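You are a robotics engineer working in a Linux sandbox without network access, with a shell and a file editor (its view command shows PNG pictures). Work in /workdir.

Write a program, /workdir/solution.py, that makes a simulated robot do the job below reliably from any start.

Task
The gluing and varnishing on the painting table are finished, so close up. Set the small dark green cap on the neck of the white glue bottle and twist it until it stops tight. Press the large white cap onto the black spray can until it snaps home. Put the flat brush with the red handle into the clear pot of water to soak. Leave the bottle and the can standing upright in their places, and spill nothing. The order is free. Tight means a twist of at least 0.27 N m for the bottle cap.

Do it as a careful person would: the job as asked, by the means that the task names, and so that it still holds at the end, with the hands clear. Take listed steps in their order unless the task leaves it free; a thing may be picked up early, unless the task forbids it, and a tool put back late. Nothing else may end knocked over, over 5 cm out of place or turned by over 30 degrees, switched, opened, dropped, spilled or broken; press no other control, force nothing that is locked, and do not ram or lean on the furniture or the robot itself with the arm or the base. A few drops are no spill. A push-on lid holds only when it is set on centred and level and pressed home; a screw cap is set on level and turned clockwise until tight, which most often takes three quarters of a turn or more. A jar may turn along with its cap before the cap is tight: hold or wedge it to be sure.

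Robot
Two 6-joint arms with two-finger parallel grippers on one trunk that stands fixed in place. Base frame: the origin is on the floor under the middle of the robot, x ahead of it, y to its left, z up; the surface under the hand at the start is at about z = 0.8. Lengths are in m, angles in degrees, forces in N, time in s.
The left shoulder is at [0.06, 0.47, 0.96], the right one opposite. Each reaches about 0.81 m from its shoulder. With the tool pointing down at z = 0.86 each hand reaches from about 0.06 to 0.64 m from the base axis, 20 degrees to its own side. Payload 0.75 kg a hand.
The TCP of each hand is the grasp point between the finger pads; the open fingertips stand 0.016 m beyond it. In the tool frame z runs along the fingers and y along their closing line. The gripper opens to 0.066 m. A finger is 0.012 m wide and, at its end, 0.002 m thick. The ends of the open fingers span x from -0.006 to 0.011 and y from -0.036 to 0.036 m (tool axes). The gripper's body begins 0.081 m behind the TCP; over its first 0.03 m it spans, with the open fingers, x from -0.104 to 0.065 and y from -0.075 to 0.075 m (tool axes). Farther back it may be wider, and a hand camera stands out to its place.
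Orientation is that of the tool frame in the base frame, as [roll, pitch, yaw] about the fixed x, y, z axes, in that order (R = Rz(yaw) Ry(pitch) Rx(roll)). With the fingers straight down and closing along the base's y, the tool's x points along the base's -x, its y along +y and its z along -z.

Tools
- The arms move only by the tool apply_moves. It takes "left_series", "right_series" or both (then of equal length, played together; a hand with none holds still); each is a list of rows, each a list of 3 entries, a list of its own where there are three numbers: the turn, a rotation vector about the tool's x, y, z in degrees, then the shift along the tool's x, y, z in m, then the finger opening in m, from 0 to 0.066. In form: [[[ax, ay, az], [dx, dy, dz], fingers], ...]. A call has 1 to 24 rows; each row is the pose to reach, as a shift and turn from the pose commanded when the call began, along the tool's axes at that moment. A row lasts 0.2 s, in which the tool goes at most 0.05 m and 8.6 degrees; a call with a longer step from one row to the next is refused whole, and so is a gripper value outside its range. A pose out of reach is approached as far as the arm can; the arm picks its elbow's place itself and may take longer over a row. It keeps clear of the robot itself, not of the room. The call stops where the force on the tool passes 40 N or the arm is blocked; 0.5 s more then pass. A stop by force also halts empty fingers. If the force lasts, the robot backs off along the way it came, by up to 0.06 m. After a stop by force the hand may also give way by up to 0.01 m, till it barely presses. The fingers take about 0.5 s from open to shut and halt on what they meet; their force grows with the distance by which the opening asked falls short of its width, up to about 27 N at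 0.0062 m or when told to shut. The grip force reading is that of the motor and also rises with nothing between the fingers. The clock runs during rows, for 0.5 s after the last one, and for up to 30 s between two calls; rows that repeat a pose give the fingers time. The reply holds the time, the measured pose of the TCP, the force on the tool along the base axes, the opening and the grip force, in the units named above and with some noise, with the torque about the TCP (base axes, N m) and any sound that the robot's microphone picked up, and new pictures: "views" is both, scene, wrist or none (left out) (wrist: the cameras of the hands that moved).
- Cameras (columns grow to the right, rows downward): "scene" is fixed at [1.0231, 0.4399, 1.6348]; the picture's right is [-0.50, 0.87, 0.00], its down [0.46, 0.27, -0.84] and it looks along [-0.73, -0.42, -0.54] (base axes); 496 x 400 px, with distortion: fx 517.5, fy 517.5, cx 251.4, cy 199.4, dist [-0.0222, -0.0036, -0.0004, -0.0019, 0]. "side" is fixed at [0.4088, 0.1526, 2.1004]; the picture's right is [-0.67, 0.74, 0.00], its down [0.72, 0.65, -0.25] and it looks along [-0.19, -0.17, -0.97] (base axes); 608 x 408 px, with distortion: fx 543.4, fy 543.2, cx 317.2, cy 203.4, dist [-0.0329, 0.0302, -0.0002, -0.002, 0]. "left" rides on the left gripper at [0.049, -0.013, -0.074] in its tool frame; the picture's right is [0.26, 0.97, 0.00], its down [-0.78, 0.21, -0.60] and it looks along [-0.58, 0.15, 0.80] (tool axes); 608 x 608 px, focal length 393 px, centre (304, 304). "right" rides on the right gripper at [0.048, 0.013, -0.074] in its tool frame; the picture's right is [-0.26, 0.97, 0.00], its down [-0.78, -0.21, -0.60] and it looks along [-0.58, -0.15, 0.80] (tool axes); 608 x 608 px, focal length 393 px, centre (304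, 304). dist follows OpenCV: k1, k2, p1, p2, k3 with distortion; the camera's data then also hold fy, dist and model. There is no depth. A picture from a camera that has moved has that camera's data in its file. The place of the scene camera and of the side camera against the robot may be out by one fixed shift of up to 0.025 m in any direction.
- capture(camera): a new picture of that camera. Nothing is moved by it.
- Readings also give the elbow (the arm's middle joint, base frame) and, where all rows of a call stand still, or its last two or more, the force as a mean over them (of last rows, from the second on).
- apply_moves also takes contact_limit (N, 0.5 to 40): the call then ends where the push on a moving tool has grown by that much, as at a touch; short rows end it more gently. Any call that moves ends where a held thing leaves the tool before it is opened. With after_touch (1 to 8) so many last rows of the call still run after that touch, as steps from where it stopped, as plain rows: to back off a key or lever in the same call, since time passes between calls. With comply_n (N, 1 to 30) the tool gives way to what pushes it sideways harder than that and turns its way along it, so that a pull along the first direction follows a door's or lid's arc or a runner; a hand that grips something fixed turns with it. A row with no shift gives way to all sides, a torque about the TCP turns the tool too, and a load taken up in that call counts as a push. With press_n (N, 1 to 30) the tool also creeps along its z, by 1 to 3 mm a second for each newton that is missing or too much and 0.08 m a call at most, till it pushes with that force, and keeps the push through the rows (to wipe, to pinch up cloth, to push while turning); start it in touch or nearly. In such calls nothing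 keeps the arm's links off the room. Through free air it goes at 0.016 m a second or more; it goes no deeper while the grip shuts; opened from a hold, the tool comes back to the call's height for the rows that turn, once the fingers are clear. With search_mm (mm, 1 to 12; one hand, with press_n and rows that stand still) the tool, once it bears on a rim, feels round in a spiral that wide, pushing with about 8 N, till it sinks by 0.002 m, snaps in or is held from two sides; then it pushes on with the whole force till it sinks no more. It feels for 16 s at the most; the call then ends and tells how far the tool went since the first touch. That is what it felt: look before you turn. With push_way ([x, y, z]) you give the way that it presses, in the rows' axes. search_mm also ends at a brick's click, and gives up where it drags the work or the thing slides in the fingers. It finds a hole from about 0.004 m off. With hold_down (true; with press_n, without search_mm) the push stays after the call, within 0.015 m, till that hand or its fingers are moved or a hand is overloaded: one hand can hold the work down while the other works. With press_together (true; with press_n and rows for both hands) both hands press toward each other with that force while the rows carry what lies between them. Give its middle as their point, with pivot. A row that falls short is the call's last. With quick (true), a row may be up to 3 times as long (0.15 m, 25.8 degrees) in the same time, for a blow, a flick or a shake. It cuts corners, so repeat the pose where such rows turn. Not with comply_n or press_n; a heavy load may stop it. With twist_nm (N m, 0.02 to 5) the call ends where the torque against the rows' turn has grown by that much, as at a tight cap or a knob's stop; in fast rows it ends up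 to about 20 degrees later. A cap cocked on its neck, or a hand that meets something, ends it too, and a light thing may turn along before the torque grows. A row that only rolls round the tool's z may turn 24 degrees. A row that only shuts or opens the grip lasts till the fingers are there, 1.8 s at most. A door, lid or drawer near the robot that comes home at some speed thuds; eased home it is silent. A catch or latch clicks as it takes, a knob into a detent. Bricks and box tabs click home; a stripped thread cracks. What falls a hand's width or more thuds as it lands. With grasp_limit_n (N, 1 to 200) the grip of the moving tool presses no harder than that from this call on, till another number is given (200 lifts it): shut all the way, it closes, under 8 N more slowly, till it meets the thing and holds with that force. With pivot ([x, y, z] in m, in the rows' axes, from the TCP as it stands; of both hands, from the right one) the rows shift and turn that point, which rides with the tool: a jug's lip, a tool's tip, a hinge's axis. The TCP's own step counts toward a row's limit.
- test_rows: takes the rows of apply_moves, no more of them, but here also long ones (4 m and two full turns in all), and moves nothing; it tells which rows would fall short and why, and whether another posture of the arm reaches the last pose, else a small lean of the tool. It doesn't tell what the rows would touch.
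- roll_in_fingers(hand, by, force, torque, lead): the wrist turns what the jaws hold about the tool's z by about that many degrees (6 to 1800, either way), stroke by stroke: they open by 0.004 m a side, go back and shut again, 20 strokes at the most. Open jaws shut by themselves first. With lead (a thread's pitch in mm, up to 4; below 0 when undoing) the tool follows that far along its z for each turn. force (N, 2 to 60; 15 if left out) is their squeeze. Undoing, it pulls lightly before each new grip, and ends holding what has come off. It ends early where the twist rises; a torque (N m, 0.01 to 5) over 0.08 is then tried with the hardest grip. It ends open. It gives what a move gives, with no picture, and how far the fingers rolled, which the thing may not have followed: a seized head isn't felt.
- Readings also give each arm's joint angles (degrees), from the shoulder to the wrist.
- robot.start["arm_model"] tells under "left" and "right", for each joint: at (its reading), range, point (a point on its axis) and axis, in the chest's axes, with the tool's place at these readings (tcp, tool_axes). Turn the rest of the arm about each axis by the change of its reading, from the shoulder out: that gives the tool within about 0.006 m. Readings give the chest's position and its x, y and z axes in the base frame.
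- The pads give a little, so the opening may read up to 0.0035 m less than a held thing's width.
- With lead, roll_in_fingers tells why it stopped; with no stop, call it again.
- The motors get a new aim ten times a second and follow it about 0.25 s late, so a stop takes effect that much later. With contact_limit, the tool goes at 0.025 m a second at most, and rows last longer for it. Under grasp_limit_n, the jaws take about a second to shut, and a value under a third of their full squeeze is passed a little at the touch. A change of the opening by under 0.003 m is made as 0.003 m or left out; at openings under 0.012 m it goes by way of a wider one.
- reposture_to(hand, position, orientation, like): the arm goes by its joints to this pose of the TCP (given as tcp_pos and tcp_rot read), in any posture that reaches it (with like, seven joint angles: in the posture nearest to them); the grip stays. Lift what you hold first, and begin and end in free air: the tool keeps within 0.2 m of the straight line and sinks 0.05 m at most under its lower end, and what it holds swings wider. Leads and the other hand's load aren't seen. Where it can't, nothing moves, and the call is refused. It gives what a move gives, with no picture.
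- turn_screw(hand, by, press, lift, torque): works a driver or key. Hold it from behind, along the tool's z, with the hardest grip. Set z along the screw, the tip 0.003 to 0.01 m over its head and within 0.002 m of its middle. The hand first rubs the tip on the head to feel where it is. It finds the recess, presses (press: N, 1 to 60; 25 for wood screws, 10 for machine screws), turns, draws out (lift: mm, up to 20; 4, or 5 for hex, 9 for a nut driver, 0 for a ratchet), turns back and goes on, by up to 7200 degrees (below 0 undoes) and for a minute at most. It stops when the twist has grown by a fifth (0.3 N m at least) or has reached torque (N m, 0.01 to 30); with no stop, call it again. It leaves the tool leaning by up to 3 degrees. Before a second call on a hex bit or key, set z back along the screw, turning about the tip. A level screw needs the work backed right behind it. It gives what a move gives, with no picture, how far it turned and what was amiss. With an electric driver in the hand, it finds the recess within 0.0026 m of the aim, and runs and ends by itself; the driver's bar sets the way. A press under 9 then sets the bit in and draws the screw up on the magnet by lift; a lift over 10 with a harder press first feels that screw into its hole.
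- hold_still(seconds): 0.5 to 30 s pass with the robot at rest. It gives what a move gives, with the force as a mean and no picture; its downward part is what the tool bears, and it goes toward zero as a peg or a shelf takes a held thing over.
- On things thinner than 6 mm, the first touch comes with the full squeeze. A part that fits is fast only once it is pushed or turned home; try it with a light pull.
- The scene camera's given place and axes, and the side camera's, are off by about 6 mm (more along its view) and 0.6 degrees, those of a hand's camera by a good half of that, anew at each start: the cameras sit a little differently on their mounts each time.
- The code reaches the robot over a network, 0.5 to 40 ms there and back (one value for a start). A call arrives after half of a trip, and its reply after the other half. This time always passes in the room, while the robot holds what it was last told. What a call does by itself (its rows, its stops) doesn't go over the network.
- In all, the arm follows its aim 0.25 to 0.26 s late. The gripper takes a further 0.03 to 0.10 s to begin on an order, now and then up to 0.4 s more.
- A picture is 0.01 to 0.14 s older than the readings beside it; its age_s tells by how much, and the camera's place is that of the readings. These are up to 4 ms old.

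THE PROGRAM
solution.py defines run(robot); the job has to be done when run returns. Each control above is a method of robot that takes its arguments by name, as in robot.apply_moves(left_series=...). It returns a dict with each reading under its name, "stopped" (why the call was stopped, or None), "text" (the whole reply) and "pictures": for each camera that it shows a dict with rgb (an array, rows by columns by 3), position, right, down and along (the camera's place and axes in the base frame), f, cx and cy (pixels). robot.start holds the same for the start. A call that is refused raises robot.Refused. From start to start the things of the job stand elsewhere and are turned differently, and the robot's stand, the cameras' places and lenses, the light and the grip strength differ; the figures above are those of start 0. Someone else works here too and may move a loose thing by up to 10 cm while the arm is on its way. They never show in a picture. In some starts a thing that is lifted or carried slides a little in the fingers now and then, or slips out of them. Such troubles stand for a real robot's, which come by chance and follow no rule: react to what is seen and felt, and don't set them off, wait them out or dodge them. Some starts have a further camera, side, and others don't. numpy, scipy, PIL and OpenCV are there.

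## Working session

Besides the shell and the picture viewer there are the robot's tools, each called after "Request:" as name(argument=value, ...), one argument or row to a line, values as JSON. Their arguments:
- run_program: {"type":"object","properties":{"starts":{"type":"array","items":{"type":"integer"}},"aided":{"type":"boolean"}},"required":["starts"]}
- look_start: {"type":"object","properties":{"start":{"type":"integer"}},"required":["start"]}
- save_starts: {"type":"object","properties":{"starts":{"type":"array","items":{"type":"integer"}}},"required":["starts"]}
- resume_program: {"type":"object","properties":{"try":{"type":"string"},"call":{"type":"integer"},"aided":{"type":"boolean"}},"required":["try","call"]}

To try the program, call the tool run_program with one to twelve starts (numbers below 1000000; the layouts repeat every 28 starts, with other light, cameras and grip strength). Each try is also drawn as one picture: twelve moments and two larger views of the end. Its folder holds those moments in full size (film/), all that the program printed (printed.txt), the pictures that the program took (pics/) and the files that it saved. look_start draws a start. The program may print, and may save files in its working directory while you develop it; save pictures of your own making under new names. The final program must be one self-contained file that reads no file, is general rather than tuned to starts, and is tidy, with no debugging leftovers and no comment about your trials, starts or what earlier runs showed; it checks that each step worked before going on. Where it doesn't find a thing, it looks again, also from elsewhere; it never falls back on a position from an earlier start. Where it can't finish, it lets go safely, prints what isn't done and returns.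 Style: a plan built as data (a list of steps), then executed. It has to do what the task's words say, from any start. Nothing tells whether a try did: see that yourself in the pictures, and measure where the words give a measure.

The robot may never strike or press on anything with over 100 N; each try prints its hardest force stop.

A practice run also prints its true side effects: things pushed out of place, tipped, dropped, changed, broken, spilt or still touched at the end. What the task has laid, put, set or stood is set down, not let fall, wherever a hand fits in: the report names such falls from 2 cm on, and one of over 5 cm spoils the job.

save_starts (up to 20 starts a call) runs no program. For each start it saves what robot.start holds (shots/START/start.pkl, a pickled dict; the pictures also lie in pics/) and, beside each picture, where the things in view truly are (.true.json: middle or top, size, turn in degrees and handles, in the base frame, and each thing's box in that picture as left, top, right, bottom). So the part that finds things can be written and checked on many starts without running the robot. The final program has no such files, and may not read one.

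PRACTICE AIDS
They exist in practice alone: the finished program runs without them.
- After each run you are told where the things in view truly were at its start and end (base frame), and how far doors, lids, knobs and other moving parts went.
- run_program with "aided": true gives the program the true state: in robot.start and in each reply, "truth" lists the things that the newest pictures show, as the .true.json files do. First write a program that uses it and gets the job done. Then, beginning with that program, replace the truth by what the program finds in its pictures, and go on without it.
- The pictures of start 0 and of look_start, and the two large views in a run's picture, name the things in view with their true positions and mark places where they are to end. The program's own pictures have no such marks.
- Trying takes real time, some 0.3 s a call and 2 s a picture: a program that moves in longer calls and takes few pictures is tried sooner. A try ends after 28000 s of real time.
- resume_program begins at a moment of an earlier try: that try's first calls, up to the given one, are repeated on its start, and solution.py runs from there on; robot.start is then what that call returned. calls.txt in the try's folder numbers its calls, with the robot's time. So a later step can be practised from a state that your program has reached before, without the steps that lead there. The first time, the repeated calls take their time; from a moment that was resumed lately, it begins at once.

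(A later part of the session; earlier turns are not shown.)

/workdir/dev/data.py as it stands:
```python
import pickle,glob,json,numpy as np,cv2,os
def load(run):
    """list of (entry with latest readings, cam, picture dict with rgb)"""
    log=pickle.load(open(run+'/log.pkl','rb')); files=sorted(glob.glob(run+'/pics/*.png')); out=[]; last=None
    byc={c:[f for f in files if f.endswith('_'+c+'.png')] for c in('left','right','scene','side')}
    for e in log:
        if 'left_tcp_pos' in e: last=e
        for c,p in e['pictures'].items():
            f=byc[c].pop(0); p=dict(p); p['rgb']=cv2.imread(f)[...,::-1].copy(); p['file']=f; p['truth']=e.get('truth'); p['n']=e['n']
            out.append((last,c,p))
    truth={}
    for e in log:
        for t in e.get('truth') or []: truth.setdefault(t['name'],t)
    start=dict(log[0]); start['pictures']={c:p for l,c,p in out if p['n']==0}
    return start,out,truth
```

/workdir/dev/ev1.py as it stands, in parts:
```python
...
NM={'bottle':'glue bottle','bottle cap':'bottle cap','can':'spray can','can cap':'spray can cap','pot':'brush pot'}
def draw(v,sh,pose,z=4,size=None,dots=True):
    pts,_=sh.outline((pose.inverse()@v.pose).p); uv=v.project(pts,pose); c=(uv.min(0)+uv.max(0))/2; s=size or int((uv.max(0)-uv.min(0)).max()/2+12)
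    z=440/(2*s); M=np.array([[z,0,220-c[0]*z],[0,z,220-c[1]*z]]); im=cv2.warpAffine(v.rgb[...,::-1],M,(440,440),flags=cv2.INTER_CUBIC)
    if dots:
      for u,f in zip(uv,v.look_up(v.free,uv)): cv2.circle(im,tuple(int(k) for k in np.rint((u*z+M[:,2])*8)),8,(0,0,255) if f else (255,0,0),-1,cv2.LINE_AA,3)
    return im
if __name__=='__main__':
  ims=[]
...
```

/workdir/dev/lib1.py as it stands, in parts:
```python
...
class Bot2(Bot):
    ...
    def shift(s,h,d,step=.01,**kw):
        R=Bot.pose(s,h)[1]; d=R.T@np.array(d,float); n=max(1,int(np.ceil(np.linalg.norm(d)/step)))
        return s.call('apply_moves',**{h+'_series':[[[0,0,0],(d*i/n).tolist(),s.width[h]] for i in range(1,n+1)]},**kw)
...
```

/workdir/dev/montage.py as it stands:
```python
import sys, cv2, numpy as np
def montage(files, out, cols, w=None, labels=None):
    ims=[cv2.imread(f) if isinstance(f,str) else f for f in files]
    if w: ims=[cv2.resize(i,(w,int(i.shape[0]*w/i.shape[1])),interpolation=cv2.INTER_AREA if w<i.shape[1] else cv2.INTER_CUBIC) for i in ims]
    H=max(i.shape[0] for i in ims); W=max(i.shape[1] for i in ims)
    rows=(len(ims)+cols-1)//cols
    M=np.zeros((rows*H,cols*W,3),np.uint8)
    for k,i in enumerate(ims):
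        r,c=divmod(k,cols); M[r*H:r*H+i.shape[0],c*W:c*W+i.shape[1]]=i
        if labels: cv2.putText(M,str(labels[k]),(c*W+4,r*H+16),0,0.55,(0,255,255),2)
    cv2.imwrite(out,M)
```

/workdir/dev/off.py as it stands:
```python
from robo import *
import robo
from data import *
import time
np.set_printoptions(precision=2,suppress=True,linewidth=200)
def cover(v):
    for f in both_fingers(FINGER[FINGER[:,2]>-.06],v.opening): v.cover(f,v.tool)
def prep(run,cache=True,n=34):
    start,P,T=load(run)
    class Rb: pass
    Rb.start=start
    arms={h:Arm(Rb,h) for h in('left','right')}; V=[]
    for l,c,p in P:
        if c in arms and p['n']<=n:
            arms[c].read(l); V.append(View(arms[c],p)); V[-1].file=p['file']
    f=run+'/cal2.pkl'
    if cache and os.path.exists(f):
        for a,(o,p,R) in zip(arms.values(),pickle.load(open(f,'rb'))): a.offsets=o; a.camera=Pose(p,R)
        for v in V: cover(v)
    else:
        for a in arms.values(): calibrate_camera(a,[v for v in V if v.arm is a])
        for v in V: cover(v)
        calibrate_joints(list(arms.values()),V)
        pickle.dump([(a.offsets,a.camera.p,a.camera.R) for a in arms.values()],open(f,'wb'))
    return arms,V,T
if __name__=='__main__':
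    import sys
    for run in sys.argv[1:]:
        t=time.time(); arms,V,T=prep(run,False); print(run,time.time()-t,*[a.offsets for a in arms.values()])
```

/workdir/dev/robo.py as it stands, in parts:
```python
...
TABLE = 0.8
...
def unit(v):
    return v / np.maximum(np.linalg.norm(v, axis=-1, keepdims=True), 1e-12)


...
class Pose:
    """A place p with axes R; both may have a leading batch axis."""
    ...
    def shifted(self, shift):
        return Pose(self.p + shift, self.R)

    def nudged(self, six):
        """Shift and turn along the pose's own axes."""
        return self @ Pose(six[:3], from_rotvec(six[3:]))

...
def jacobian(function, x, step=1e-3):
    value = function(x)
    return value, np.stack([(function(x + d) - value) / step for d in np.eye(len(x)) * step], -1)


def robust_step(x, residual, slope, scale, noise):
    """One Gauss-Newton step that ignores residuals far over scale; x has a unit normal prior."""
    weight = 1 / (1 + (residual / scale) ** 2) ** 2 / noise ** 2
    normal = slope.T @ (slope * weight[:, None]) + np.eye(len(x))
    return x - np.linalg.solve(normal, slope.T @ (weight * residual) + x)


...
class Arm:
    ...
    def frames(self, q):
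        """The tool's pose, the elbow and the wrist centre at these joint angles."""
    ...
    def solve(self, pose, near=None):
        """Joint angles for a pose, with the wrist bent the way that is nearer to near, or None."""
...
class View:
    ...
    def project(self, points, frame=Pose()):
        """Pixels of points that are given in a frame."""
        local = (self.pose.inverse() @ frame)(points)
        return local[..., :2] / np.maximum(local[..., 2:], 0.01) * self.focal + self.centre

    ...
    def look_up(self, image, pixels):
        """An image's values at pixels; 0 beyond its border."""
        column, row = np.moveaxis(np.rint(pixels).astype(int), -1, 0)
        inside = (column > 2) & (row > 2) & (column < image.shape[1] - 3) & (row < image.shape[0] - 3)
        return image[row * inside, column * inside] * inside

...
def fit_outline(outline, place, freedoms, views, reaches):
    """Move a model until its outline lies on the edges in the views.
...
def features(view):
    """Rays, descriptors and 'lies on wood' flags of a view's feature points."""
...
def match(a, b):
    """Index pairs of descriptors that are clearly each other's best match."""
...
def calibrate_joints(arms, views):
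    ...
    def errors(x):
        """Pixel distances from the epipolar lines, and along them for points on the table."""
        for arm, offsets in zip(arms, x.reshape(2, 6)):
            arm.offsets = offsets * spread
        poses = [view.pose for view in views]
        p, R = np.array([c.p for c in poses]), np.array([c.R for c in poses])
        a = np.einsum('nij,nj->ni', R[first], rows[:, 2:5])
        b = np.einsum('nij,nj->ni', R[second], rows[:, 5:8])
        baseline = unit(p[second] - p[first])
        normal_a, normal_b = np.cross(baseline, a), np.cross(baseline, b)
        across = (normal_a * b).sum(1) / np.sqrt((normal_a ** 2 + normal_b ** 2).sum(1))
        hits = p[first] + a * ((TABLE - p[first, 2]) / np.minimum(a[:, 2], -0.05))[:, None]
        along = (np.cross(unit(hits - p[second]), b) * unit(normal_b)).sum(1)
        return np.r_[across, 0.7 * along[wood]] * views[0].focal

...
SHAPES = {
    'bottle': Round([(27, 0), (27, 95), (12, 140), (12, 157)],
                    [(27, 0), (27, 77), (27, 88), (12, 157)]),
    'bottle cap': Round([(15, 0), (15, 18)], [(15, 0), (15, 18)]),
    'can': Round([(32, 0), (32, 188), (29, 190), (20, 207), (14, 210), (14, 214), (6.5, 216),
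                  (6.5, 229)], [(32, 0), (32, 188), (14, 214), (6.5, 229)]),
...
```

View /workdir/view/a.png

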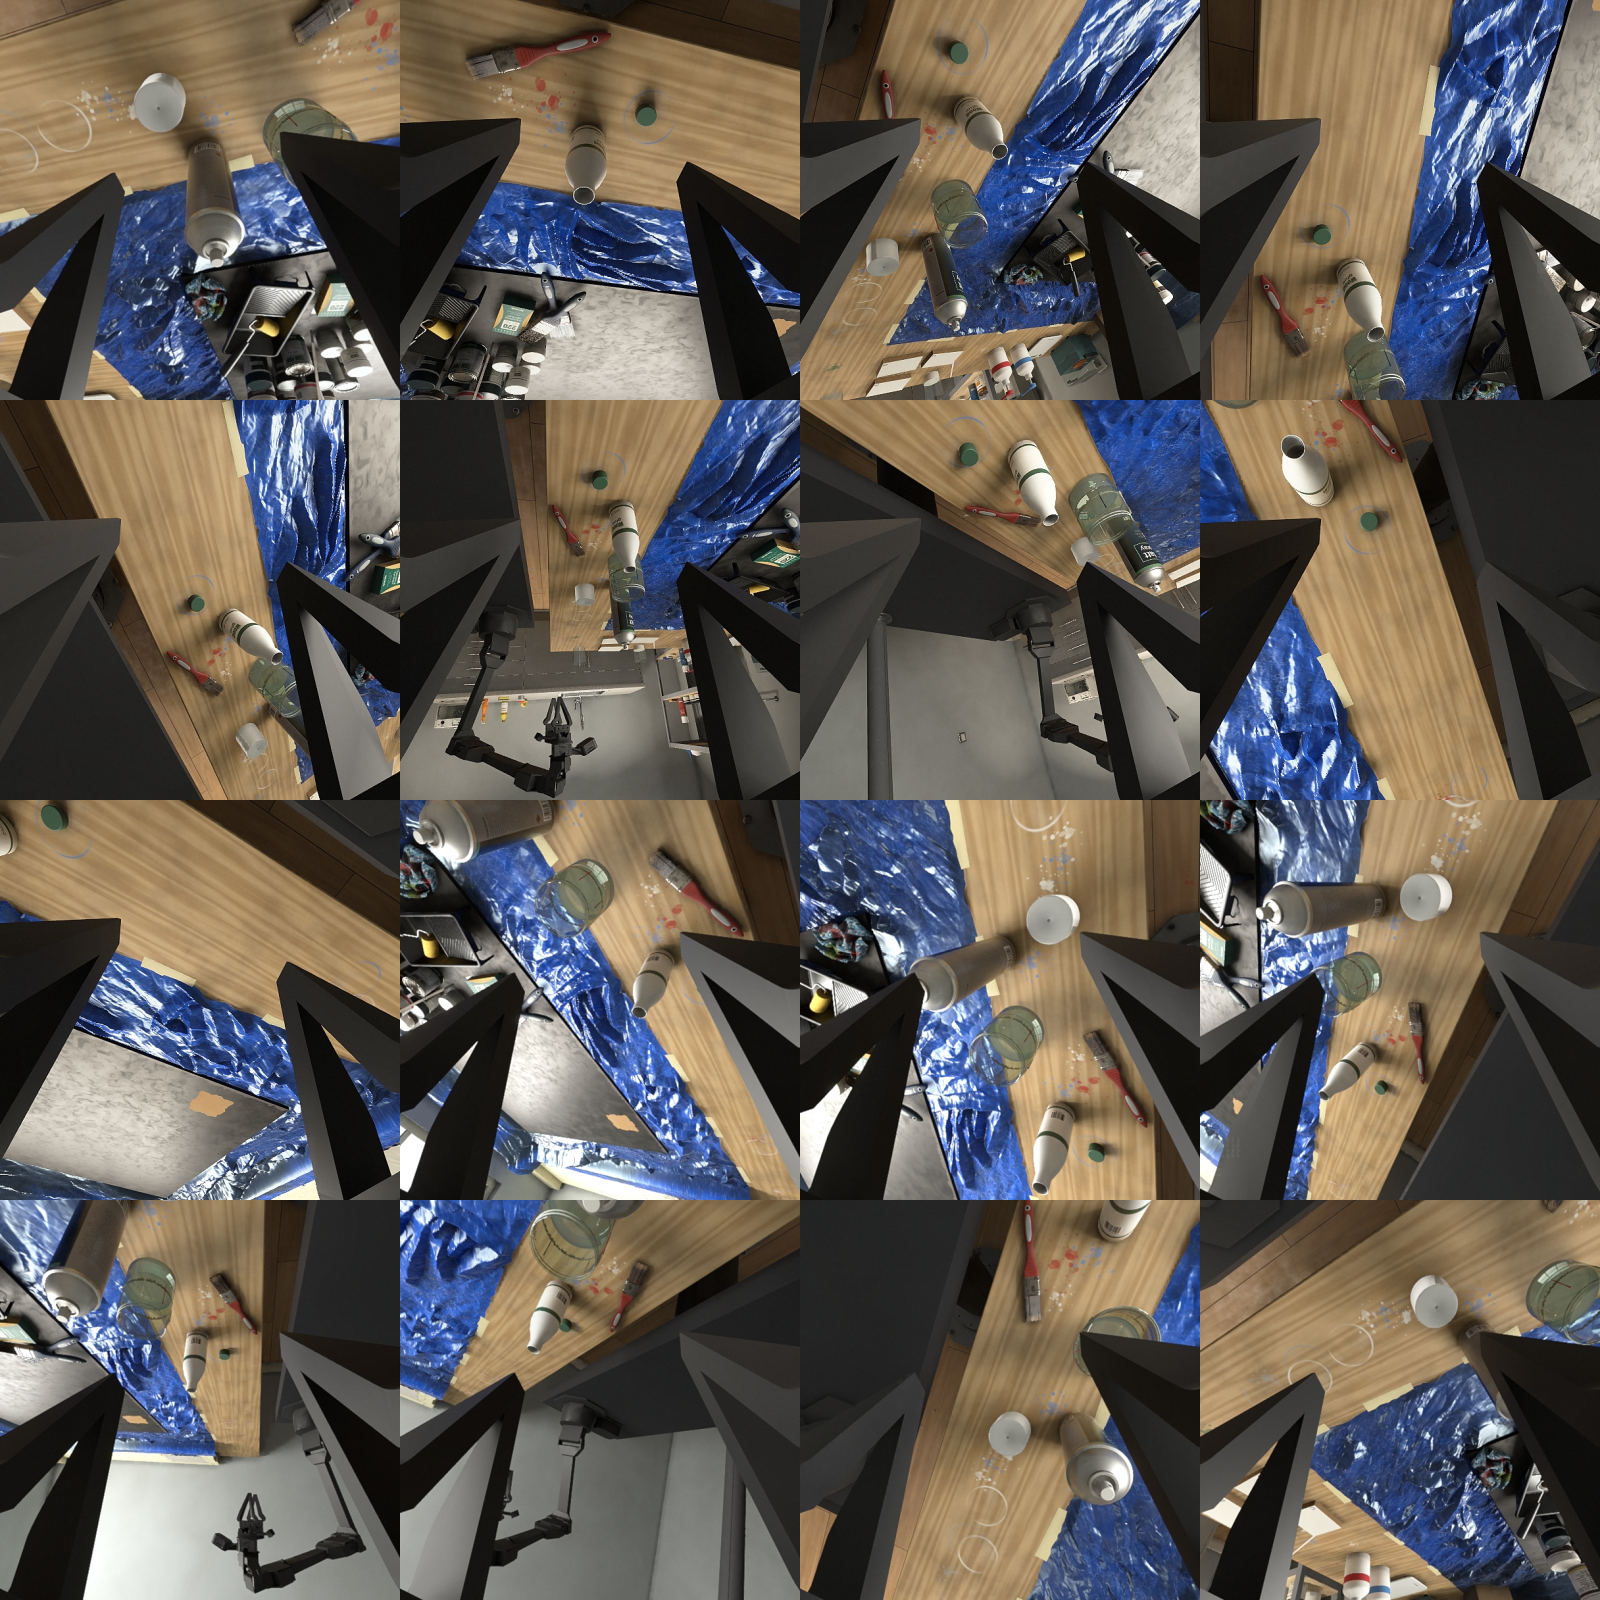

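```bash
cd /workdir/dev; cat > cx.py <<'E'
from off import *
import sys
from ev1 import NM
def getrows(run,views):
    f=run+'/rows.pkl'
    if os.path.exists(f): return pickle.load(open(f,'rb'))
    found = [features(view) for view in views]
    rows = []
    for i, j in combinations(range(len(views)), 2):
        if np.linalg.norm(views[i].pose.p - views[j].pose.p) > 0.03:
            (rays_a, a, wood_a), (rays_b, b, wood_b) = found[i], found[j]
            m, n = match(a, b)
            if len(m) >= 10:
                pairs = np.c_[np.full((len(m), 2), (i, j)), rays_a[m], rays_b[n], wood_a[m] & wood_b[n]]
                rows.append(pairs[::len(m) // 120 + 1])
    rows=np.vstack(rows); pickle.dump(rows,open(f,'wb')); return rows
def grav(arm,q):
    # gravity torque shape on joints 2,3,4,5 from point masses
    def V(q):
        t,e,w=arm.frames(q); return 0.8*(e[2]+arm.shoulder[2])/2+0.8*e[2]+0.6*(e[2]+w[2])/2+0.3*w[2]+0.9*(t.p-0.12*t.axis-0.01*t.R[:,0])[2]
    return -jacobian(lambda a:np.array([V(a)]),q)[1][0]*9.81*180/np.pi
def errs(views,rows,poses,table=TABLE):
    (first, second), wood = rows[:, :2].T.astype(int), rows[:, 8] > 0
    p, R = np.array([c.p for c in poses]), np.array([c.R for c in poses])
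    a = np.einsum('nij,nj->ni', R[first], rows[:, 2:5])
    b = np.einsum('nij,nj->ni', R[second], rows[:, 5:8])
    baseline = unit(p[second] - p[first])
    normal_a, normal_b = np.cross(baseline, a), np.cross(baseline, b)
    across = (normal_a * b).sum(1) / np.sqrt((normal_a ** 2 + normal_b ** 2).sum(1))
    hits = p[first] + a * ((table - p[first, 2]) / np.minimum(a[:, 2], -0.05))[:, None]
    along = (np.cross(unit(hits - p[second]), b) * unit(normal_b)).sum(1)
    return np.r_[across, 0.7 * along[wood]] * views[0].focal
class FV(View):
    fixed=None
    @property
    def pose(s): return s.fixed
def run1(run,mount=0,sag=0,free=0,verbose=True):
    arms,V,T=prep(run); rows=getrows(run,V); A=list(arms.values())
    G=[grav(v.arm,v.reading) for v in V]; cam=[a.camera for a in A]
    sp=np.r_[.7,.7,.7,2.5,2.5,2.5, np.array([.001,.001,.001,.3,.3,.3])*mount, np.array([0,.1,.1,.5,.5,.5])*sag]
    act=np.nonzero(np.tile(sp,2))[0]; nf=len(V)*6 if free else 0
    def full(x):
        y=np.zeros(36); y[act]=x[:len(act)]; return y.reshape(2,18)*sp
    def poses(x):
        y=full(x); d=x[len(act):].reshape(-1,6)*free if free else np.zeros((len(V),6))
        return [v.arm.frames(v.reading+y[k,:6]+y[k,12:]*g+dd)[0]@cam[k].nudged(y[k,6:12]) for v,g,dd in zip(V,G,d) for k in [A.index(v.arm)]]
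    e=lambda x:errs(V,rows,poses(x))
    x=np.zeros(len(act)+nf)
    y=np.zeros((2,18)); y[:,:6]=[a.offsets/sp[:6] for a in A]; x[:len(act)]=y.ravel()[act]
    for scale in (8, 4, 3, 2, 1.4, 1, 0.7, 0.5, 0.5, 0.5):
        x = robust_step(x, *jacobian(e, x), scale, max(scale, 1.5))
    r=e(x); n=len(rows)
    print(run[-10:],'m',mount,'s',sag,'f',free,'n',n,'inl',np.mean(abs(r[:n])<1).round(2),np.mean(abs(r[:n])<.3).round(2),'wood',len(r)-n,np.mean(abs(r[n:])<1).round(2),np.mean(abs(r[n:])<.3).round(2))
    if verbose:
        y=full(x); y[:,6:9]*=1e3; print(y)
        if free: print(x[len(act):].reshape(-1,6)*free)
    for v,p in zip(V,poses(x)): v.__class__=FV; v.fixed=p
    o=[]
    for nme in ('bottle','can cap','can'):
        sh=SHAPES[nme]; p=np.array([*T[NM[nme]]['centre'][:2],TABLE])
        pose,sup=fit_outline(sh.outline,lambda x:Pose(p+x*[.005,.005,.003]),3,V,(6,4,3,2)); o+=[(pose.p-p)*1e3,round(sup,2)]
    print('      ',*o)
    return V,rows,r
if __name__=='__main__':
  for run in sys.argv[1:]:
    for m,s in((0,0),(1,0),(0,1),(1,1)): run1(run,m,s)
E
python cx.py ../runs/013_start2 ../runs/013_start3 ../runs/015_start4 ../runs/015_start5
```

```text
013_start2 m 0 s 0 f 0 n 3849 inl 0.67 0.3 wood 2238 0.59 0.25
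[[-0.19  1.04 -0.65  1.22 -0.43  1.22  0.    0.    0.    0.    0.    0.    0.    0.    0.    0.    0.    0.  ]
 [-0.72  0.4  -0.53  2.81 -0.48 -2.99  0.    0.    0.    0.    0.    0.    0.    0.    0.    0.    0.    0.  ]]
       [-0.13 -1.42  1.03] 0.68 [ 2.12  2.22 -1.41] 0.74 [1.55 2.77 0.02] 0.63
013_start2 m 1 s 0 f 0 n 3849 inl 0.78 0.45 wood 2238 0.7 0.35
[[-0.43  0.26 -0.3   1.27 -0.56  1.01  0.57 -0.24 -1.79  0.15 -0.04 -0.11  0.    0.    0.    0.    0.    0.  ]
 [-1.01  0.27 -0.28  2.81 -0.58 -2.93 -0.54 -0.79 -1.98 -0.17  0.07  0.06  0.    0.    0.    0.    0.    0.  ]]
       [ 2.84 -0.42 -0.34] 0.75 [ 2.55  0.04 -1.46] 0.87 [ 3.43  0.29 -0.71] 0.71
013_start2 m 0 s 1 f 0 n 3849 inl 0.7 0.32 wood 2238 0.64 0.28
[[-0.22  1.   -0.58  1.15 -0.6   0.96  0.    0.    0.    0.    0.    0.    0.    0.02 -0.07 -0.31  1.46 -0.15]
 [-1.    0.36 -0.65  2.86 -0.47 -2.84  0.    0.    0.    0.    0.    0.    0.   -0.01  0.05  0.19  0.11  0.06]]
       [ 2.89 -2.85 -0.2 ] 0.71 [ 2.05  0.53 -1.74] 0.77 [ 2.09  0.42 -0.32] 0.69
013_start2 m 1 s 1 f 0 n 3849 inl 0.78 0.5 wood 2238 0.72 0.36
[[-0.34 -0.23 -0.09  1.31 -0.57  1.14 -0.04 -0.28 -0.44  0.23  0.02 -0.01  0.    0.01  0.02  0.49  0.67 -0.03]
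 [-0.88  0.3  -0.53  2.85 -0.52 -2.86 -0.65 -1.04 -1.65 -0.17  0.07  0.08  0.   -0.01  0.06  0.16 -0.19  0.04]]
       [ 1.06 -0.04 -0.68] 0.77 [ 1.37  0.55 -1.62] 0.93 [ 2.15  0.79 -1.  ] 0.73
013_start3 m 0 s 0 f 0 n 3218 inl 0.76 0.45 wood 1420 0.76 0.39
[[-0.05 -0.29  0.01  1.03 -1.61 -2.35  0.    0.    0.    0.    0.    0.    0.    0.    0.    0.    0.    0.  ]
 [ 0.46  0.46 -0.38 -3.36  0.51  1.32  0.    0.    0.    0.    0.    0.    0.    0.    0.    0.    0.    0.  ]]
       [ 5.79 -3.14 -0.65] 0.7 [ 2.15 -4.5  -1.75] 0.91 [ 3.77 -4.64 -0.27] 0.67
013_start3 m 1 s 0 f 0 n 3218 inl 0.79 0.57 wood 1420 0.78 0.55
[[ 0.08 -0.08  0.15  1.03 -1.67 -2.1   0.19  0.25 -0.25 -0.12 -0.08 -0.04  0.    0.    0.    0.    0.    0.  ]
 [ 0.61  0.34 -0.16 -3.34  0.41  1.43 -0.05  0.69 -1.02  0.05  0.01  0.04  0.    0.    0.    0.    0.    0.  ]]
       [ 4.01 -2.85  0.08] 0.77 [ 0.86 -3.85 -1.98] 0.92 [ 2.34 -4.52  0.18] 0.75
013_start3 m 0 s 1 f 0 n 3218 inl 0.78 0.53 wood 1420 0.76 0.53
[[ 0.13 -0.49  0.27  1.12 -1.77 -1.95  0.    0.    0.    0.    0.    0.    0.   -0.01  0.06  0.67  0.    0.1 ]
 [ 0.69  0.23  0.04 -3.3   0.46  1.45  0.    0.    0.    0.    0.    0.    0.    0.01 -0.03  0.25  0.35 -0.07]]
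       [ 2.73 -2.89 -1.14] 0.69 [-0.29 -3.89 -1.83] 0.82 [ 1.39 -4.41 -0.81] 0.65
013_start3 m 1 s 1 f 0 n 3218 inl 0.79 0.6 wood 1420 0.79 0.57
[[ 0.18 -0.24  0.22  1.07 -1.69 -2.01  0.08  0.36 -0.07 -0.09 -0.07 -0.02  0.    0.    0.02  0.14  0.03  0.01]
 [ 0.7   0.16  0.05 -3.28  0.43  1.53  0.34  0.25  0.03  0.05 -0.02 -0.02  0.    0.   -0.02  0.26  0.27 -0.06]]
       [ 2.68 -3.09 -0.26] 0.78 [-0.5  -3.63 -2.06] 0.92 [ 1.  -4.5 -0.1] 0.74
015_start4 m 0 s 0 f 0 n 3730 inl 0.72 0.31 wood 2146 0.61 0.24
[[-0.46  1.13 -0.67  1.12  0.99 -2.98  0.    0.    0.    0.    0.    0.    0.    0.    0.    0.    0.    0.  ]
 [-0.1   0.31 -0.14  1.9  -0.35 -1.23  0.    0.    0.    0.    0.    0.    0.    0.    0.    0.    0.    0.  ]]
       [-3.34  0.89 -0.25] 0.69 [-0.44  3.49 -1.12] 0.69 [-2.38  3.83  0.3 ] 0.58
015_start4 m 1 s 0 f 0 n 3730 inl 0.84 0.6 wood 2146 0.77 0.49
[[-0.78  0.25 -0.1   1.26  0.78 -2.91  0.39 -1.12 -0.62  0.11 -0.12 -0.07  0.    0.    0.    0.    0.    0.  ]
 [-0.43  0.19 -0.21  1.93 -0.26 -1.45 -0.76 -0.17 -1.51 -0.02 -0.02  0.04  0.    0.    0.    0.    0.    0.  ]]
       [-0.91  1.59 -0.67] 0.82 [ 0.68  1.49 -0.67] 0.91 [ 0.77  2.38 -0.28] 0.74
015_start4 m 0 s 1 f 0 n 3730 inl 0.73 0.34 wood 2146 0.64 0.25
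[[-0.37  0.74 -0.41  1.08  0.73 -3.06  0.    0.    0.    0.    0.    0.    0.    0.03 -0.01 -0.19  0.92 -0.11]
 [-0.24  0.04  0.28  1.94 -0.42 -1.14  0.    0.    0.    0.    0.    0.    0.    0.01 -0.03  0.2   0.24 -0.18]]
       [-2.85 -0.5  -0.33] 0.72 [-1.49  2.26 -0.42] 0.74 [-2.74  2.84  0.44] 0.63
015_start4 m 1 s 1 f 0 n 3730 inl 0.84 0.62 wood 2146 0.77 0.53
[[-0.7   0.26 -0.04  1.25  0.77 -2.92  0.45 -1.   -0.84  0.11 -0.13 -0.08  0.    0.   -0.01 -0.05 -0.05  0.06]
 [-0.43 -0.05  0.01  1.98 -0.25 -1.35 -0.37 -0.62 -0.51 -0.02 -0.05 -0.02  0.    0.   -0.02  0.28  0.35  0.05]]
       [-1.42  1.14 -0.73] 0.81 [-0.34  1.26 -0.69] 0.91 [-0.27  2.01 -0.6 ] 0.74
015_start5 m 0 s 0 f 0 n 3124 inl 0.83 0.47 wood 1523 0.71 0.34
[[-0.54 -0.07 -0.26  0.66 -0.75 -0.81  0.    0.    0.    0.    0.    0.    0.    0.    0.    0.    0.    0.  ]
 [ 1.15  0.41 -0.71 -3.53 -1.57 -5.45  0.    0.    0.    0.    0.    0.    0.    0.    0.    0.    0.    0.  ]]
       [6.67 1.2  1.25] 0.72 [4.23 1.59 0.74] 0.44 [ 1.92 -1.31  0.4 ] 0.43
015_start5 m 1 s 0 f 0 n 3124 inl 0.84 0.6 wood 1523 0.73 0.45
[[-0.44 -0.18 -0.    0.68 -0.87 -0.67  0.5   0.04  0.22  0.03 -0.11 -0.11  0.    0.    0.    0.    0.    0.  ]
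 [ 1.15  0.34 -0.38 -3.46 -1.73 -5.13  0.23 -0.42 -0.83 -0.07  0.11 -0.04  0.    0.    0.    0.    0.    0.  ]]
       [6.1  0.97 1.01] 0.79 [ 8.14 -0.92 -1.62] 0.82 [ 1.81 -0.87  0.49] 0.41
015_start5 m 0 s 1 f 0 n 3124 inl 0.84 0.52 wood 1523 0.73 0.39
[[-0.5  -0.01 -0.49  0.69 -0.74 -0.7   0.    0.    0.    0.    0.    0.    0.   -0.01  0.05  0.09  0.39 -0.02]
 [ 1.16  0.38 -0.37 -3.51 -1.65 -5.39  0.    0.    0.    0.    0.    0.    0.   -0.01 -0.05  0.13  0.25  0.01]]
       [6.58 1.13 0.94] 0.76 [5.18 0.88 0.41] 0.44 [ 1.72 -1.32  0.56] 0.43
015_start5 m 1 s 1 f 0 n 3124 inl 0.84 0.63 wood 1523 0.74 0.49
[[-0.35 -0.21 -0.17  0.71 -0.81 -0.62  0.24 -0.34  1.05  0.03 -0.08 -0.07  0.   -0.01  0.03  0.18  0.16 -0.03]
 [ 1.17  0.15 -0.06 -3.44 -1.72 -5.09  0.2  -0.62 -0.38 -0.06  0.12 -0.03  0.    0.   -0.03  0.19 -0.14  0.  ]]
       [5.43 0.37 0.57] 0.79 [ 7.19 -1.26 -1.61] 0.81 [ 2.42 -0.89  0.34] 0.44
```

```bash
cd /workdir/dev; cat > cx2.py <<'E'
from cx import *
np.set_printoptions(precision=2,suppress=True,linewidth=220)
runs=['../runs/013_start2','../runs/013_start3','../runs/015_start4','../runs/015_start5','../runs/012_start0','../runs/012_start1']
D=[]
for run in runs:
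    arms,V,T=prep(run); rows=getrows(run,V); A=list(arms.values())
    D.append(dict(V=V,A=A,T=T,rows=rows,G=[grav(v.arm,v.reading) for v in V],cam=[a.camera for a in A]))
print(np.array(D[2]['G']))
def go(shared,per,label):
    # shared: sag(6), backlash(6), mount bias(6), shoulder shift(3), focal, pp(2), table
    shared=np.array(shared,float); per=np.array(per,float)
    a_s=np.nonzero(shared)[0]; a_p=np.nonzero(np.tile(per,2))[0]
    def un(x,xs):
        y=np.zeros(2*len(per)); y[a_p]=x; s=np.zeros(len(shared)); s[a_s]=xs
        return y.reshape(2,-1)*per,s*shared
    def poses(d,y,s):
        out=[]
        for v,g in zip(d['V'],d['G']):
            k=d['A'].index(v.arm)
            out.append((v.arm.frames(v.reading+y[k,:6]+s[:6]*g+(s[6:12]+y[k,12:18])*np.tanh(g/.03))[0]@d['cam'][k].nudged(y[k,6:12]+s[12:18])).shifted(s[18:21]*[1,v.arm.side,1]+y[k,18:21]))
        return out
    def e(d,z):
        y,s=un(z[:len(a_p)],z[len(a_p):]); rows=d['rows'].copy()
        for c in (2,5):
            r=rows[:,c:c+3]/rows[:,c+2:c+3]; r[:,:2]=r[:,:2]*(1+s[21])+s[22:24]/393; rows[:,c:c+3]=unit(r)
        return errs(d['V'],rows,poses(d,y,s))
    n=len(a_p); x=np.zeros(n*len(D)+len(a_s))
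    for i,d in enumerate(D):
        y=np.zeros((2,len(per))); y[:,:6]=[a.offsets/per[:6] for a in d['A']]; x[i*n:(i+1)*n]=y.ravel()[a_p]
    for scale in (4,2,1.4,1,.7,.5,.5,.5):
        N=np.eye(len(x)); b=x.copy(); R=[]
        for i,d in enumerate(D):
            idx=np.r_[np.arange(i*n,(i+1)*n),np.arange(n*len(D),len(x))]
            r,J=jacobian(lambda z:e(d,z),x[idx]); w=1/(1+(r/scale)**2)**2/max(scale,1.5)**2
            N[np.ix_(idx,idx)]+=J.T@(J*w[:,None]); b[idx]+=J.T@(w*r); R.append(r)
        x=x-np.linalg.solve(N,b)
    s=un(x[:n],x[n*len(D):])[1]; s2=s.copy(); s2[[12,13,14,18,19,20,21]]*=1e3
    print(label,'inl.3',[np.mean(abs(r)<.3).round(2).item() for r in R]); print('   sag',s2[:6],'bl',s2[6:12],'mount',s2[12:18],'sh',s2[18:21],'f,pp',s2[21:])
    for i,d in enumerate(D):
        y=un(x[i*n:(i+1)*n],x[n*len(D):])[0]
        for v,p in zip(d['V'],poses(d,y,s)): v.__class__=FV; v.fixed=p
        o=[]
        for nme in ('bottle','can cap'):
            sh=SHAPES[nme]; p=np.array([*d['T'][NM[nme]]['centre'][:2],TABLE])
            pose,sup=fit_outline(sh.outline,lambda x:Pose(p+x*[.005,.005,.003]),3,d['V'],(6,4,3,2)); o+=[(pose.p-p)*1e3,round(sup,2)]
        y[:,6:9]*=1e3; y[:,18:]*=1e3
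        print('      ',*o,y[:,6:][:,per[6:]>0].ravel())
J=[.7,.7,.7,2.5,2.5,2.5]; Z=[0]*6; M=[.001]*3+[.3]*3; Mr=[0]*3+[.3]*3
S=[0,.1,.1,.5,.5,.5]+[0,0,0,.1,.1,.1]+M+[.002]*3+[.003,.5,.5]
if __name__=='__main__':
  go(S,J+Z+Z+[0]*3,'shared only')
  go(S,J+Mr+Z+[0]*3,'per-run mount rot')
  go(S,J+M+Z+[0]*3,'per-run mount')
  go(S,J+M+Z+[.002]*3,'per-run mount + shoulder')
E
time python cx2.py
```

```text
[[-0.    6.03  4.4   0.05  0.06 -0.  ]
 [-0.   10.4   3.92  0.07  0.03 -0.  ]
 [-0.    7.95  4.04  0.25  0.13 -0.04]
 [-0.    4.77  4.39  0.29  0.03 -0.03]
 [-0.    1.66  4.41  0.26  0.16 -0.03]
 [-0.    1.18  4.25 -0.36  0.16 -0.02]
 [-0.    7.76  4.1  -0.38  0.   -0.03]
 [-0.    8.05  4.09 -0.24  0.   -0.01]
 [-0.    2.79  4.28  0.06  0.1   0.  ]
 [-0.    7.96  4.06  0.26  0.12 -0.04]
 [-0.    4.86  4.38  0.3   0.03 -0.03]
 [-0.    1.72  4.42  0.25  0.16 -0.03]
 [-0.    1.27  4.26 -0.36  0.16 -0.02]
 [-0.    7.82  4.11 -0.38 -0.   -0.03]
 [-0.    8.16  4.09 -0.24 -0.01 -0.01]
 [-0.    2.88  4.28  0.06  0.09  0.  ]]
shared only inl.3 [0.28, 0.48, 0.31, 0.5, 0.41, 0.33]
   sag [ 0.   -0.01 -0.01  0.04  0.31 -0.01] bl [ 0.    0.    0.    0.01 -0.02 -0.01] mount [ 0.04 -0.3  -0.88 -0.05  0.16 -0.32] sh [-0.    0.65 -1.03] f,pp [-0.93 -0.08 -0.06]
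       [-0.26 -1.2   0.53] 0.7 [ 1.51  1.39 -1.97] 0.79 []
       [ 4.81 -2.94 -0.85] 0.69 [ 1.18 -5.05 -1.64] 0.9 []
       [-3.68  1.14 -0.4 ] 0.72 [-0.95  2.81 -0.9 ] 0.77 []
       [5.36 1.93 1.27] 0.77 [ 8.02 -0.83 -0.44] 0.59 []
       [ 0.81 -0.25  0.51] 0.71 [ 0.25 -1.44 -1.25] 0.75 []
       [-1.71  1.88  0.14] 0.68 [ 0.01  0.45 -1.13] 0.85 []
per-run mount rot inl.3 [0.39, 0.57, 0.54, 0.56, 0.53, 0.49]
   sag [ 0.   -0.    0.01  0.05  0.11 -0.02] bl [0.   0.   0.   0.01 0.01 0.01] mount [ 0.13 -0.44 -0.6  -0.03  0.01 -0.1 ] sh [ 0.    0.67 -0.66] f,pp [-0.52 -0.06 -0.03]
       [ 2.02 -0.46 -0.32] 0.75 [ 2.    0.28 -1.57] 0.89 [ 0.22  0.03 -0.04 -0.04  0.06  0.02]
       [ 3.23 -2.49 -0.27] 0.76 [ 0.19 -4.01 -1.86] 0.93 [-0.16 -0.04  0.05 -0.01  0.08 -0.03]
       [-1.62  2.   -0.67] 0.81 [ 0.31  1.72 -0.94] 0.91 [ 0.22 -0.04 -0.03  0.03 -0.12  0.11]
       [5.07 1.73 0.96] 0.78 [ 7.49 -1.02 -1.35] 0.81 [-0.01 -0.03 -0.04 -0.01  0.18 -0.06]
       [-0.04 -0.3   0.23] 0.76 [ 0.79 -1.66 -1.05] 0.76 [-0.04 -0.11 -0.09  0.01 -0.05  0.01]
       [-1.82  1.67 -0.14] 0.78 [-0.32  0.43 -0.64] 0.9 [-0.17  0.   -0.   -0.08  0.06 -0.01]
per-run mount inl.3 [0.43, 0.58, 0.56, 0.58, 0.53, 0.52]
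   sag [ 0.   -0.    0.01  0.07  0.14 -0.04] bl [ 0.    0.    0.    0.01 -0.    0.01] mount [ 0.03 -0.34 -0.58 -0.03  0.01 -0.1 ] sh [-0.    0.59 -0.59] f,pp [-0.27  0.   -0.03]
       [ 1.65 -0.18 -0.25] 0.77 [ 1.5  -0.14 -1.41] 0.9 [ 0.3   0.05 -1.4   0.18  0.01 -0.04 -0.43 -0.82 -1.36 -0.17  0.08  0.07]
       [ 2.97 -2.7  -0.15] 0.77 [-0.09 -3.96 -1.97] 0.93 [-0.09  0.61  0.08 -0.09 -0.02  0.03  0.15  0.83 -0.26  0.07  0.02  0.03]
       [-1.82  1.77 -0.73] 0.81 [-0.19  1.43 -0.7 ] 0.92 [ 0.09 -0.87  0.19  0.15 -0.06 -0.01 -0.56 -0.12 -0.84 -0.01 -0.01  0.03]
       [5.23 1.22 1.04] 0.78 [ 7.32 -1.11 -1.66] 0.81 [ 0.13  0.09  0.98  0.04 -0.05 -0.04  0.44 -0.14 -0.26 -0.03  0.12 -0.04]
       [ 0.14 -0.48  0.3 ] 0.78 [ 0.82 -1.81 -1.06] 0.77 [ 0.01  0.04  0.54 -0.   -0.1  -0.11 -0.4   0.01 -0.3   0.   -0.01  0.01]
       [-1.72  1.25 -0.28] 0.78 [-0.28  0.85 -0.77] 0.91 [-0.06 -0.17  1.05 -0.13 -0.    0.01  0.47  0.13  0.99 -0.02  0.02 -0.04]
per-run mount + shoulder inl.3 [0.44, 0.59, 0.58, 0.59, 0.54, 0.52]
   sag [ 0.   -0.    0.01  0.06  0.15 -0.04] bl [ 0.    0.    0.    0.01 -0.    0.01] mount [ 0.03 -0.33 -0.53 -0.03  0.01 -0.1 ] sh [ 0.    0.42 -0.72] f,pp [-0.11  0.01 -0.01]
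       [ 0.92  0.25 -0.39] 0.77 [ 1.48  0.27 -1.43] 0.91 [ 0.12  0.37 -1.56  0.2   0.03 -0.01 -0.24  0.17 -2.13 -0.37 -0.84 -1.36 -0.17  0.08  0.06  0.24 -0.17  0.18]
       [ 3.23 -3.09 -0.16] 0.78 [-0.22 -4.2  -2.02] 0.92 [-0.01  0.51  0.19 -0.09 -0.03  0.01  0.23  0.06  1.05  0.14  0.82 -0.27  0.06  0.02  0.03 -0.23 -0.06 -0.07]
       [-1.51  1.27 -0.64] 0.81 [-0.44  1.1  -0.93] 0.91 [ 0.25 -1.09  0.38  0.15 -0.09 -0.04  0.13  0.16  2.   -0.45 -0.07 -0.87 -0.01 -0.02  0.01 -0.13 -0.16 -0.73]
       [5.46 0.69 0.85] 0.78 [ 7.16 -1.27 -1.58] 0.82 [ 0.04  0.13  0.91  0.03 -0.04 -0.02  0.73 -0.19 -0.86  0.32 -0.29 -0.21 -0.05  0.13 -0.03 -0.73  0.19  0.76]
       [-0.02 -0.87 -0.14] 0.78 [ 0.53 -1.55 -1.59] 0.76 [-0.02  0.09  0.48 -0.01 -0.09 -0.1   0.11 -0.24 -0.79 -0.4   0.06 -0.34 -0.01 -0.02  0.01 -0.11  0.24 -1.07]
       [-1.71  1.62 -0.32] 0.78 [ 0.09  1.03 -0.65] 0.92 [-0.05 -0.16  1.03 -0.13 -0.    0.01 -0.18  0.25  0.04  0.46  0.13  1.1   0.    0.03 -0.04  0.18 -0.25  0.9 ]
real	0m43.888s
user	1m6.101s
sys	0m2.805s
```

```bash
cd /workdir/dev; cat > cx3.py <<'E'
from cx import *
from ev1 import draw
from montage import montage
run='../runs/015_start5'
V,rows,r=run1(run,1,0)
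log=pickle.load(open(run+'/log.pkl','rb'))
for e in log:
    for t in e.get('truth') or []:
        if t['name']=='spray can': print(e['n'],t['centre'],end='; ')
print(); print(log[0]['chest position'],log[0]['chest axes'])
arms,_,T=prep(run); sh=SHAPES['can']; p=np.array([*T['spray can']['centre'][:2],TABLE]); P=Pose(p)
vs=sorted(V,key=lambda v:-v.look_up(v.free,v.project(sh.points,P)).mean()**3/np.linalg.norm(v.pose.p-p))[:8]
montage([draw(v,sh,P) for v in vs],'../view/a.png',4,labels=[v.file[-13:] for v in vs])
E
python cx3.py
```

```text
015_start5 m 1 s 0 f 0 n 3124 inl 0.84 0.6 wood 1523 0.73 0.45
[[-0.44 -0.18 -0.    0.68 -0.87 -0.67  0.5   0.04  0.22  0.03 -0.11 -0.11  0.    0.    0.    0.    0.    0.  ]
 [ 1.15  0.34 -0.38 -3.46 -1.73 -5.13  0.23 -0.42 -0.83 -0.07  0.11 -0.04  0.    0.    0.    0.    0.    0.  ]]
       [6.1  0.97 1.01] 0.79 [ 8.14 -0.92 -1.62] 0.82 [ 1.81 -0.87  0.49] 0.41
0 [0.301, -0.168, 0.905]; 1 [0.301, -0.168, 0.905]; 2 [0.301, -0.168, 0.905]; 3 [0.301, -0.168, 0.905]; 4 [0.301, -0.168, 0.905]; 5 [0.301, -0.168, 0.905]; 6 [0.301, -0.168, 0.905]; 7 [0.301, -0.168, 0.905]; 8 [0.301, -0.168, 0.905]; 9 [0.301, -0.168, 0.905]; 10 [0.301, -0.168, 0.905]; 11 [0.301, -0.168, 0.905]; 12 [0.301, -0.168, 0.905]; 13 [0.301, -0.168, 0.905]; 14 [0.301, -0.168, 0.905]; 15 [0.301, -0.168, 0.905]; 16 [0.301, -0.168, 0.905]; 17 [0.301, -0.168, 0.905]; 18 [0.301, -0.168, 0.905]; 19 [0.301, -0.168, 0.905]; 20 [0.301, -0.168, 0.905]; 21 [0.301, -0.168, 0.905]; 22 [0.301, -0.168, 0.905]; 23 [0.301, -0.168, 0.905]; 24 [0.301, -0.168, 0.905]; 25 [0.301, -0.168, 0.905]; 26 [0.301, -0.168, 0.905]; 27 [0.301, -0.168, 0.905]; 28 [0.301, -0.168, 0.905]; 29 [0.301, -0.168, 0.905]; 30 [0.301, -0.168, 0.905]; 31 [0.301, -0.168, 0.905]; 32 [0.301, -0.168, 0.905]; 33 [0.301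, -0.168, 0.905]; 
[-0.0001, -0.0001, 0.96] [[1.0, 0.0, 0.0], [0.0, 1.0, 0.0], [0.0, 0.0, 1.0]]
```

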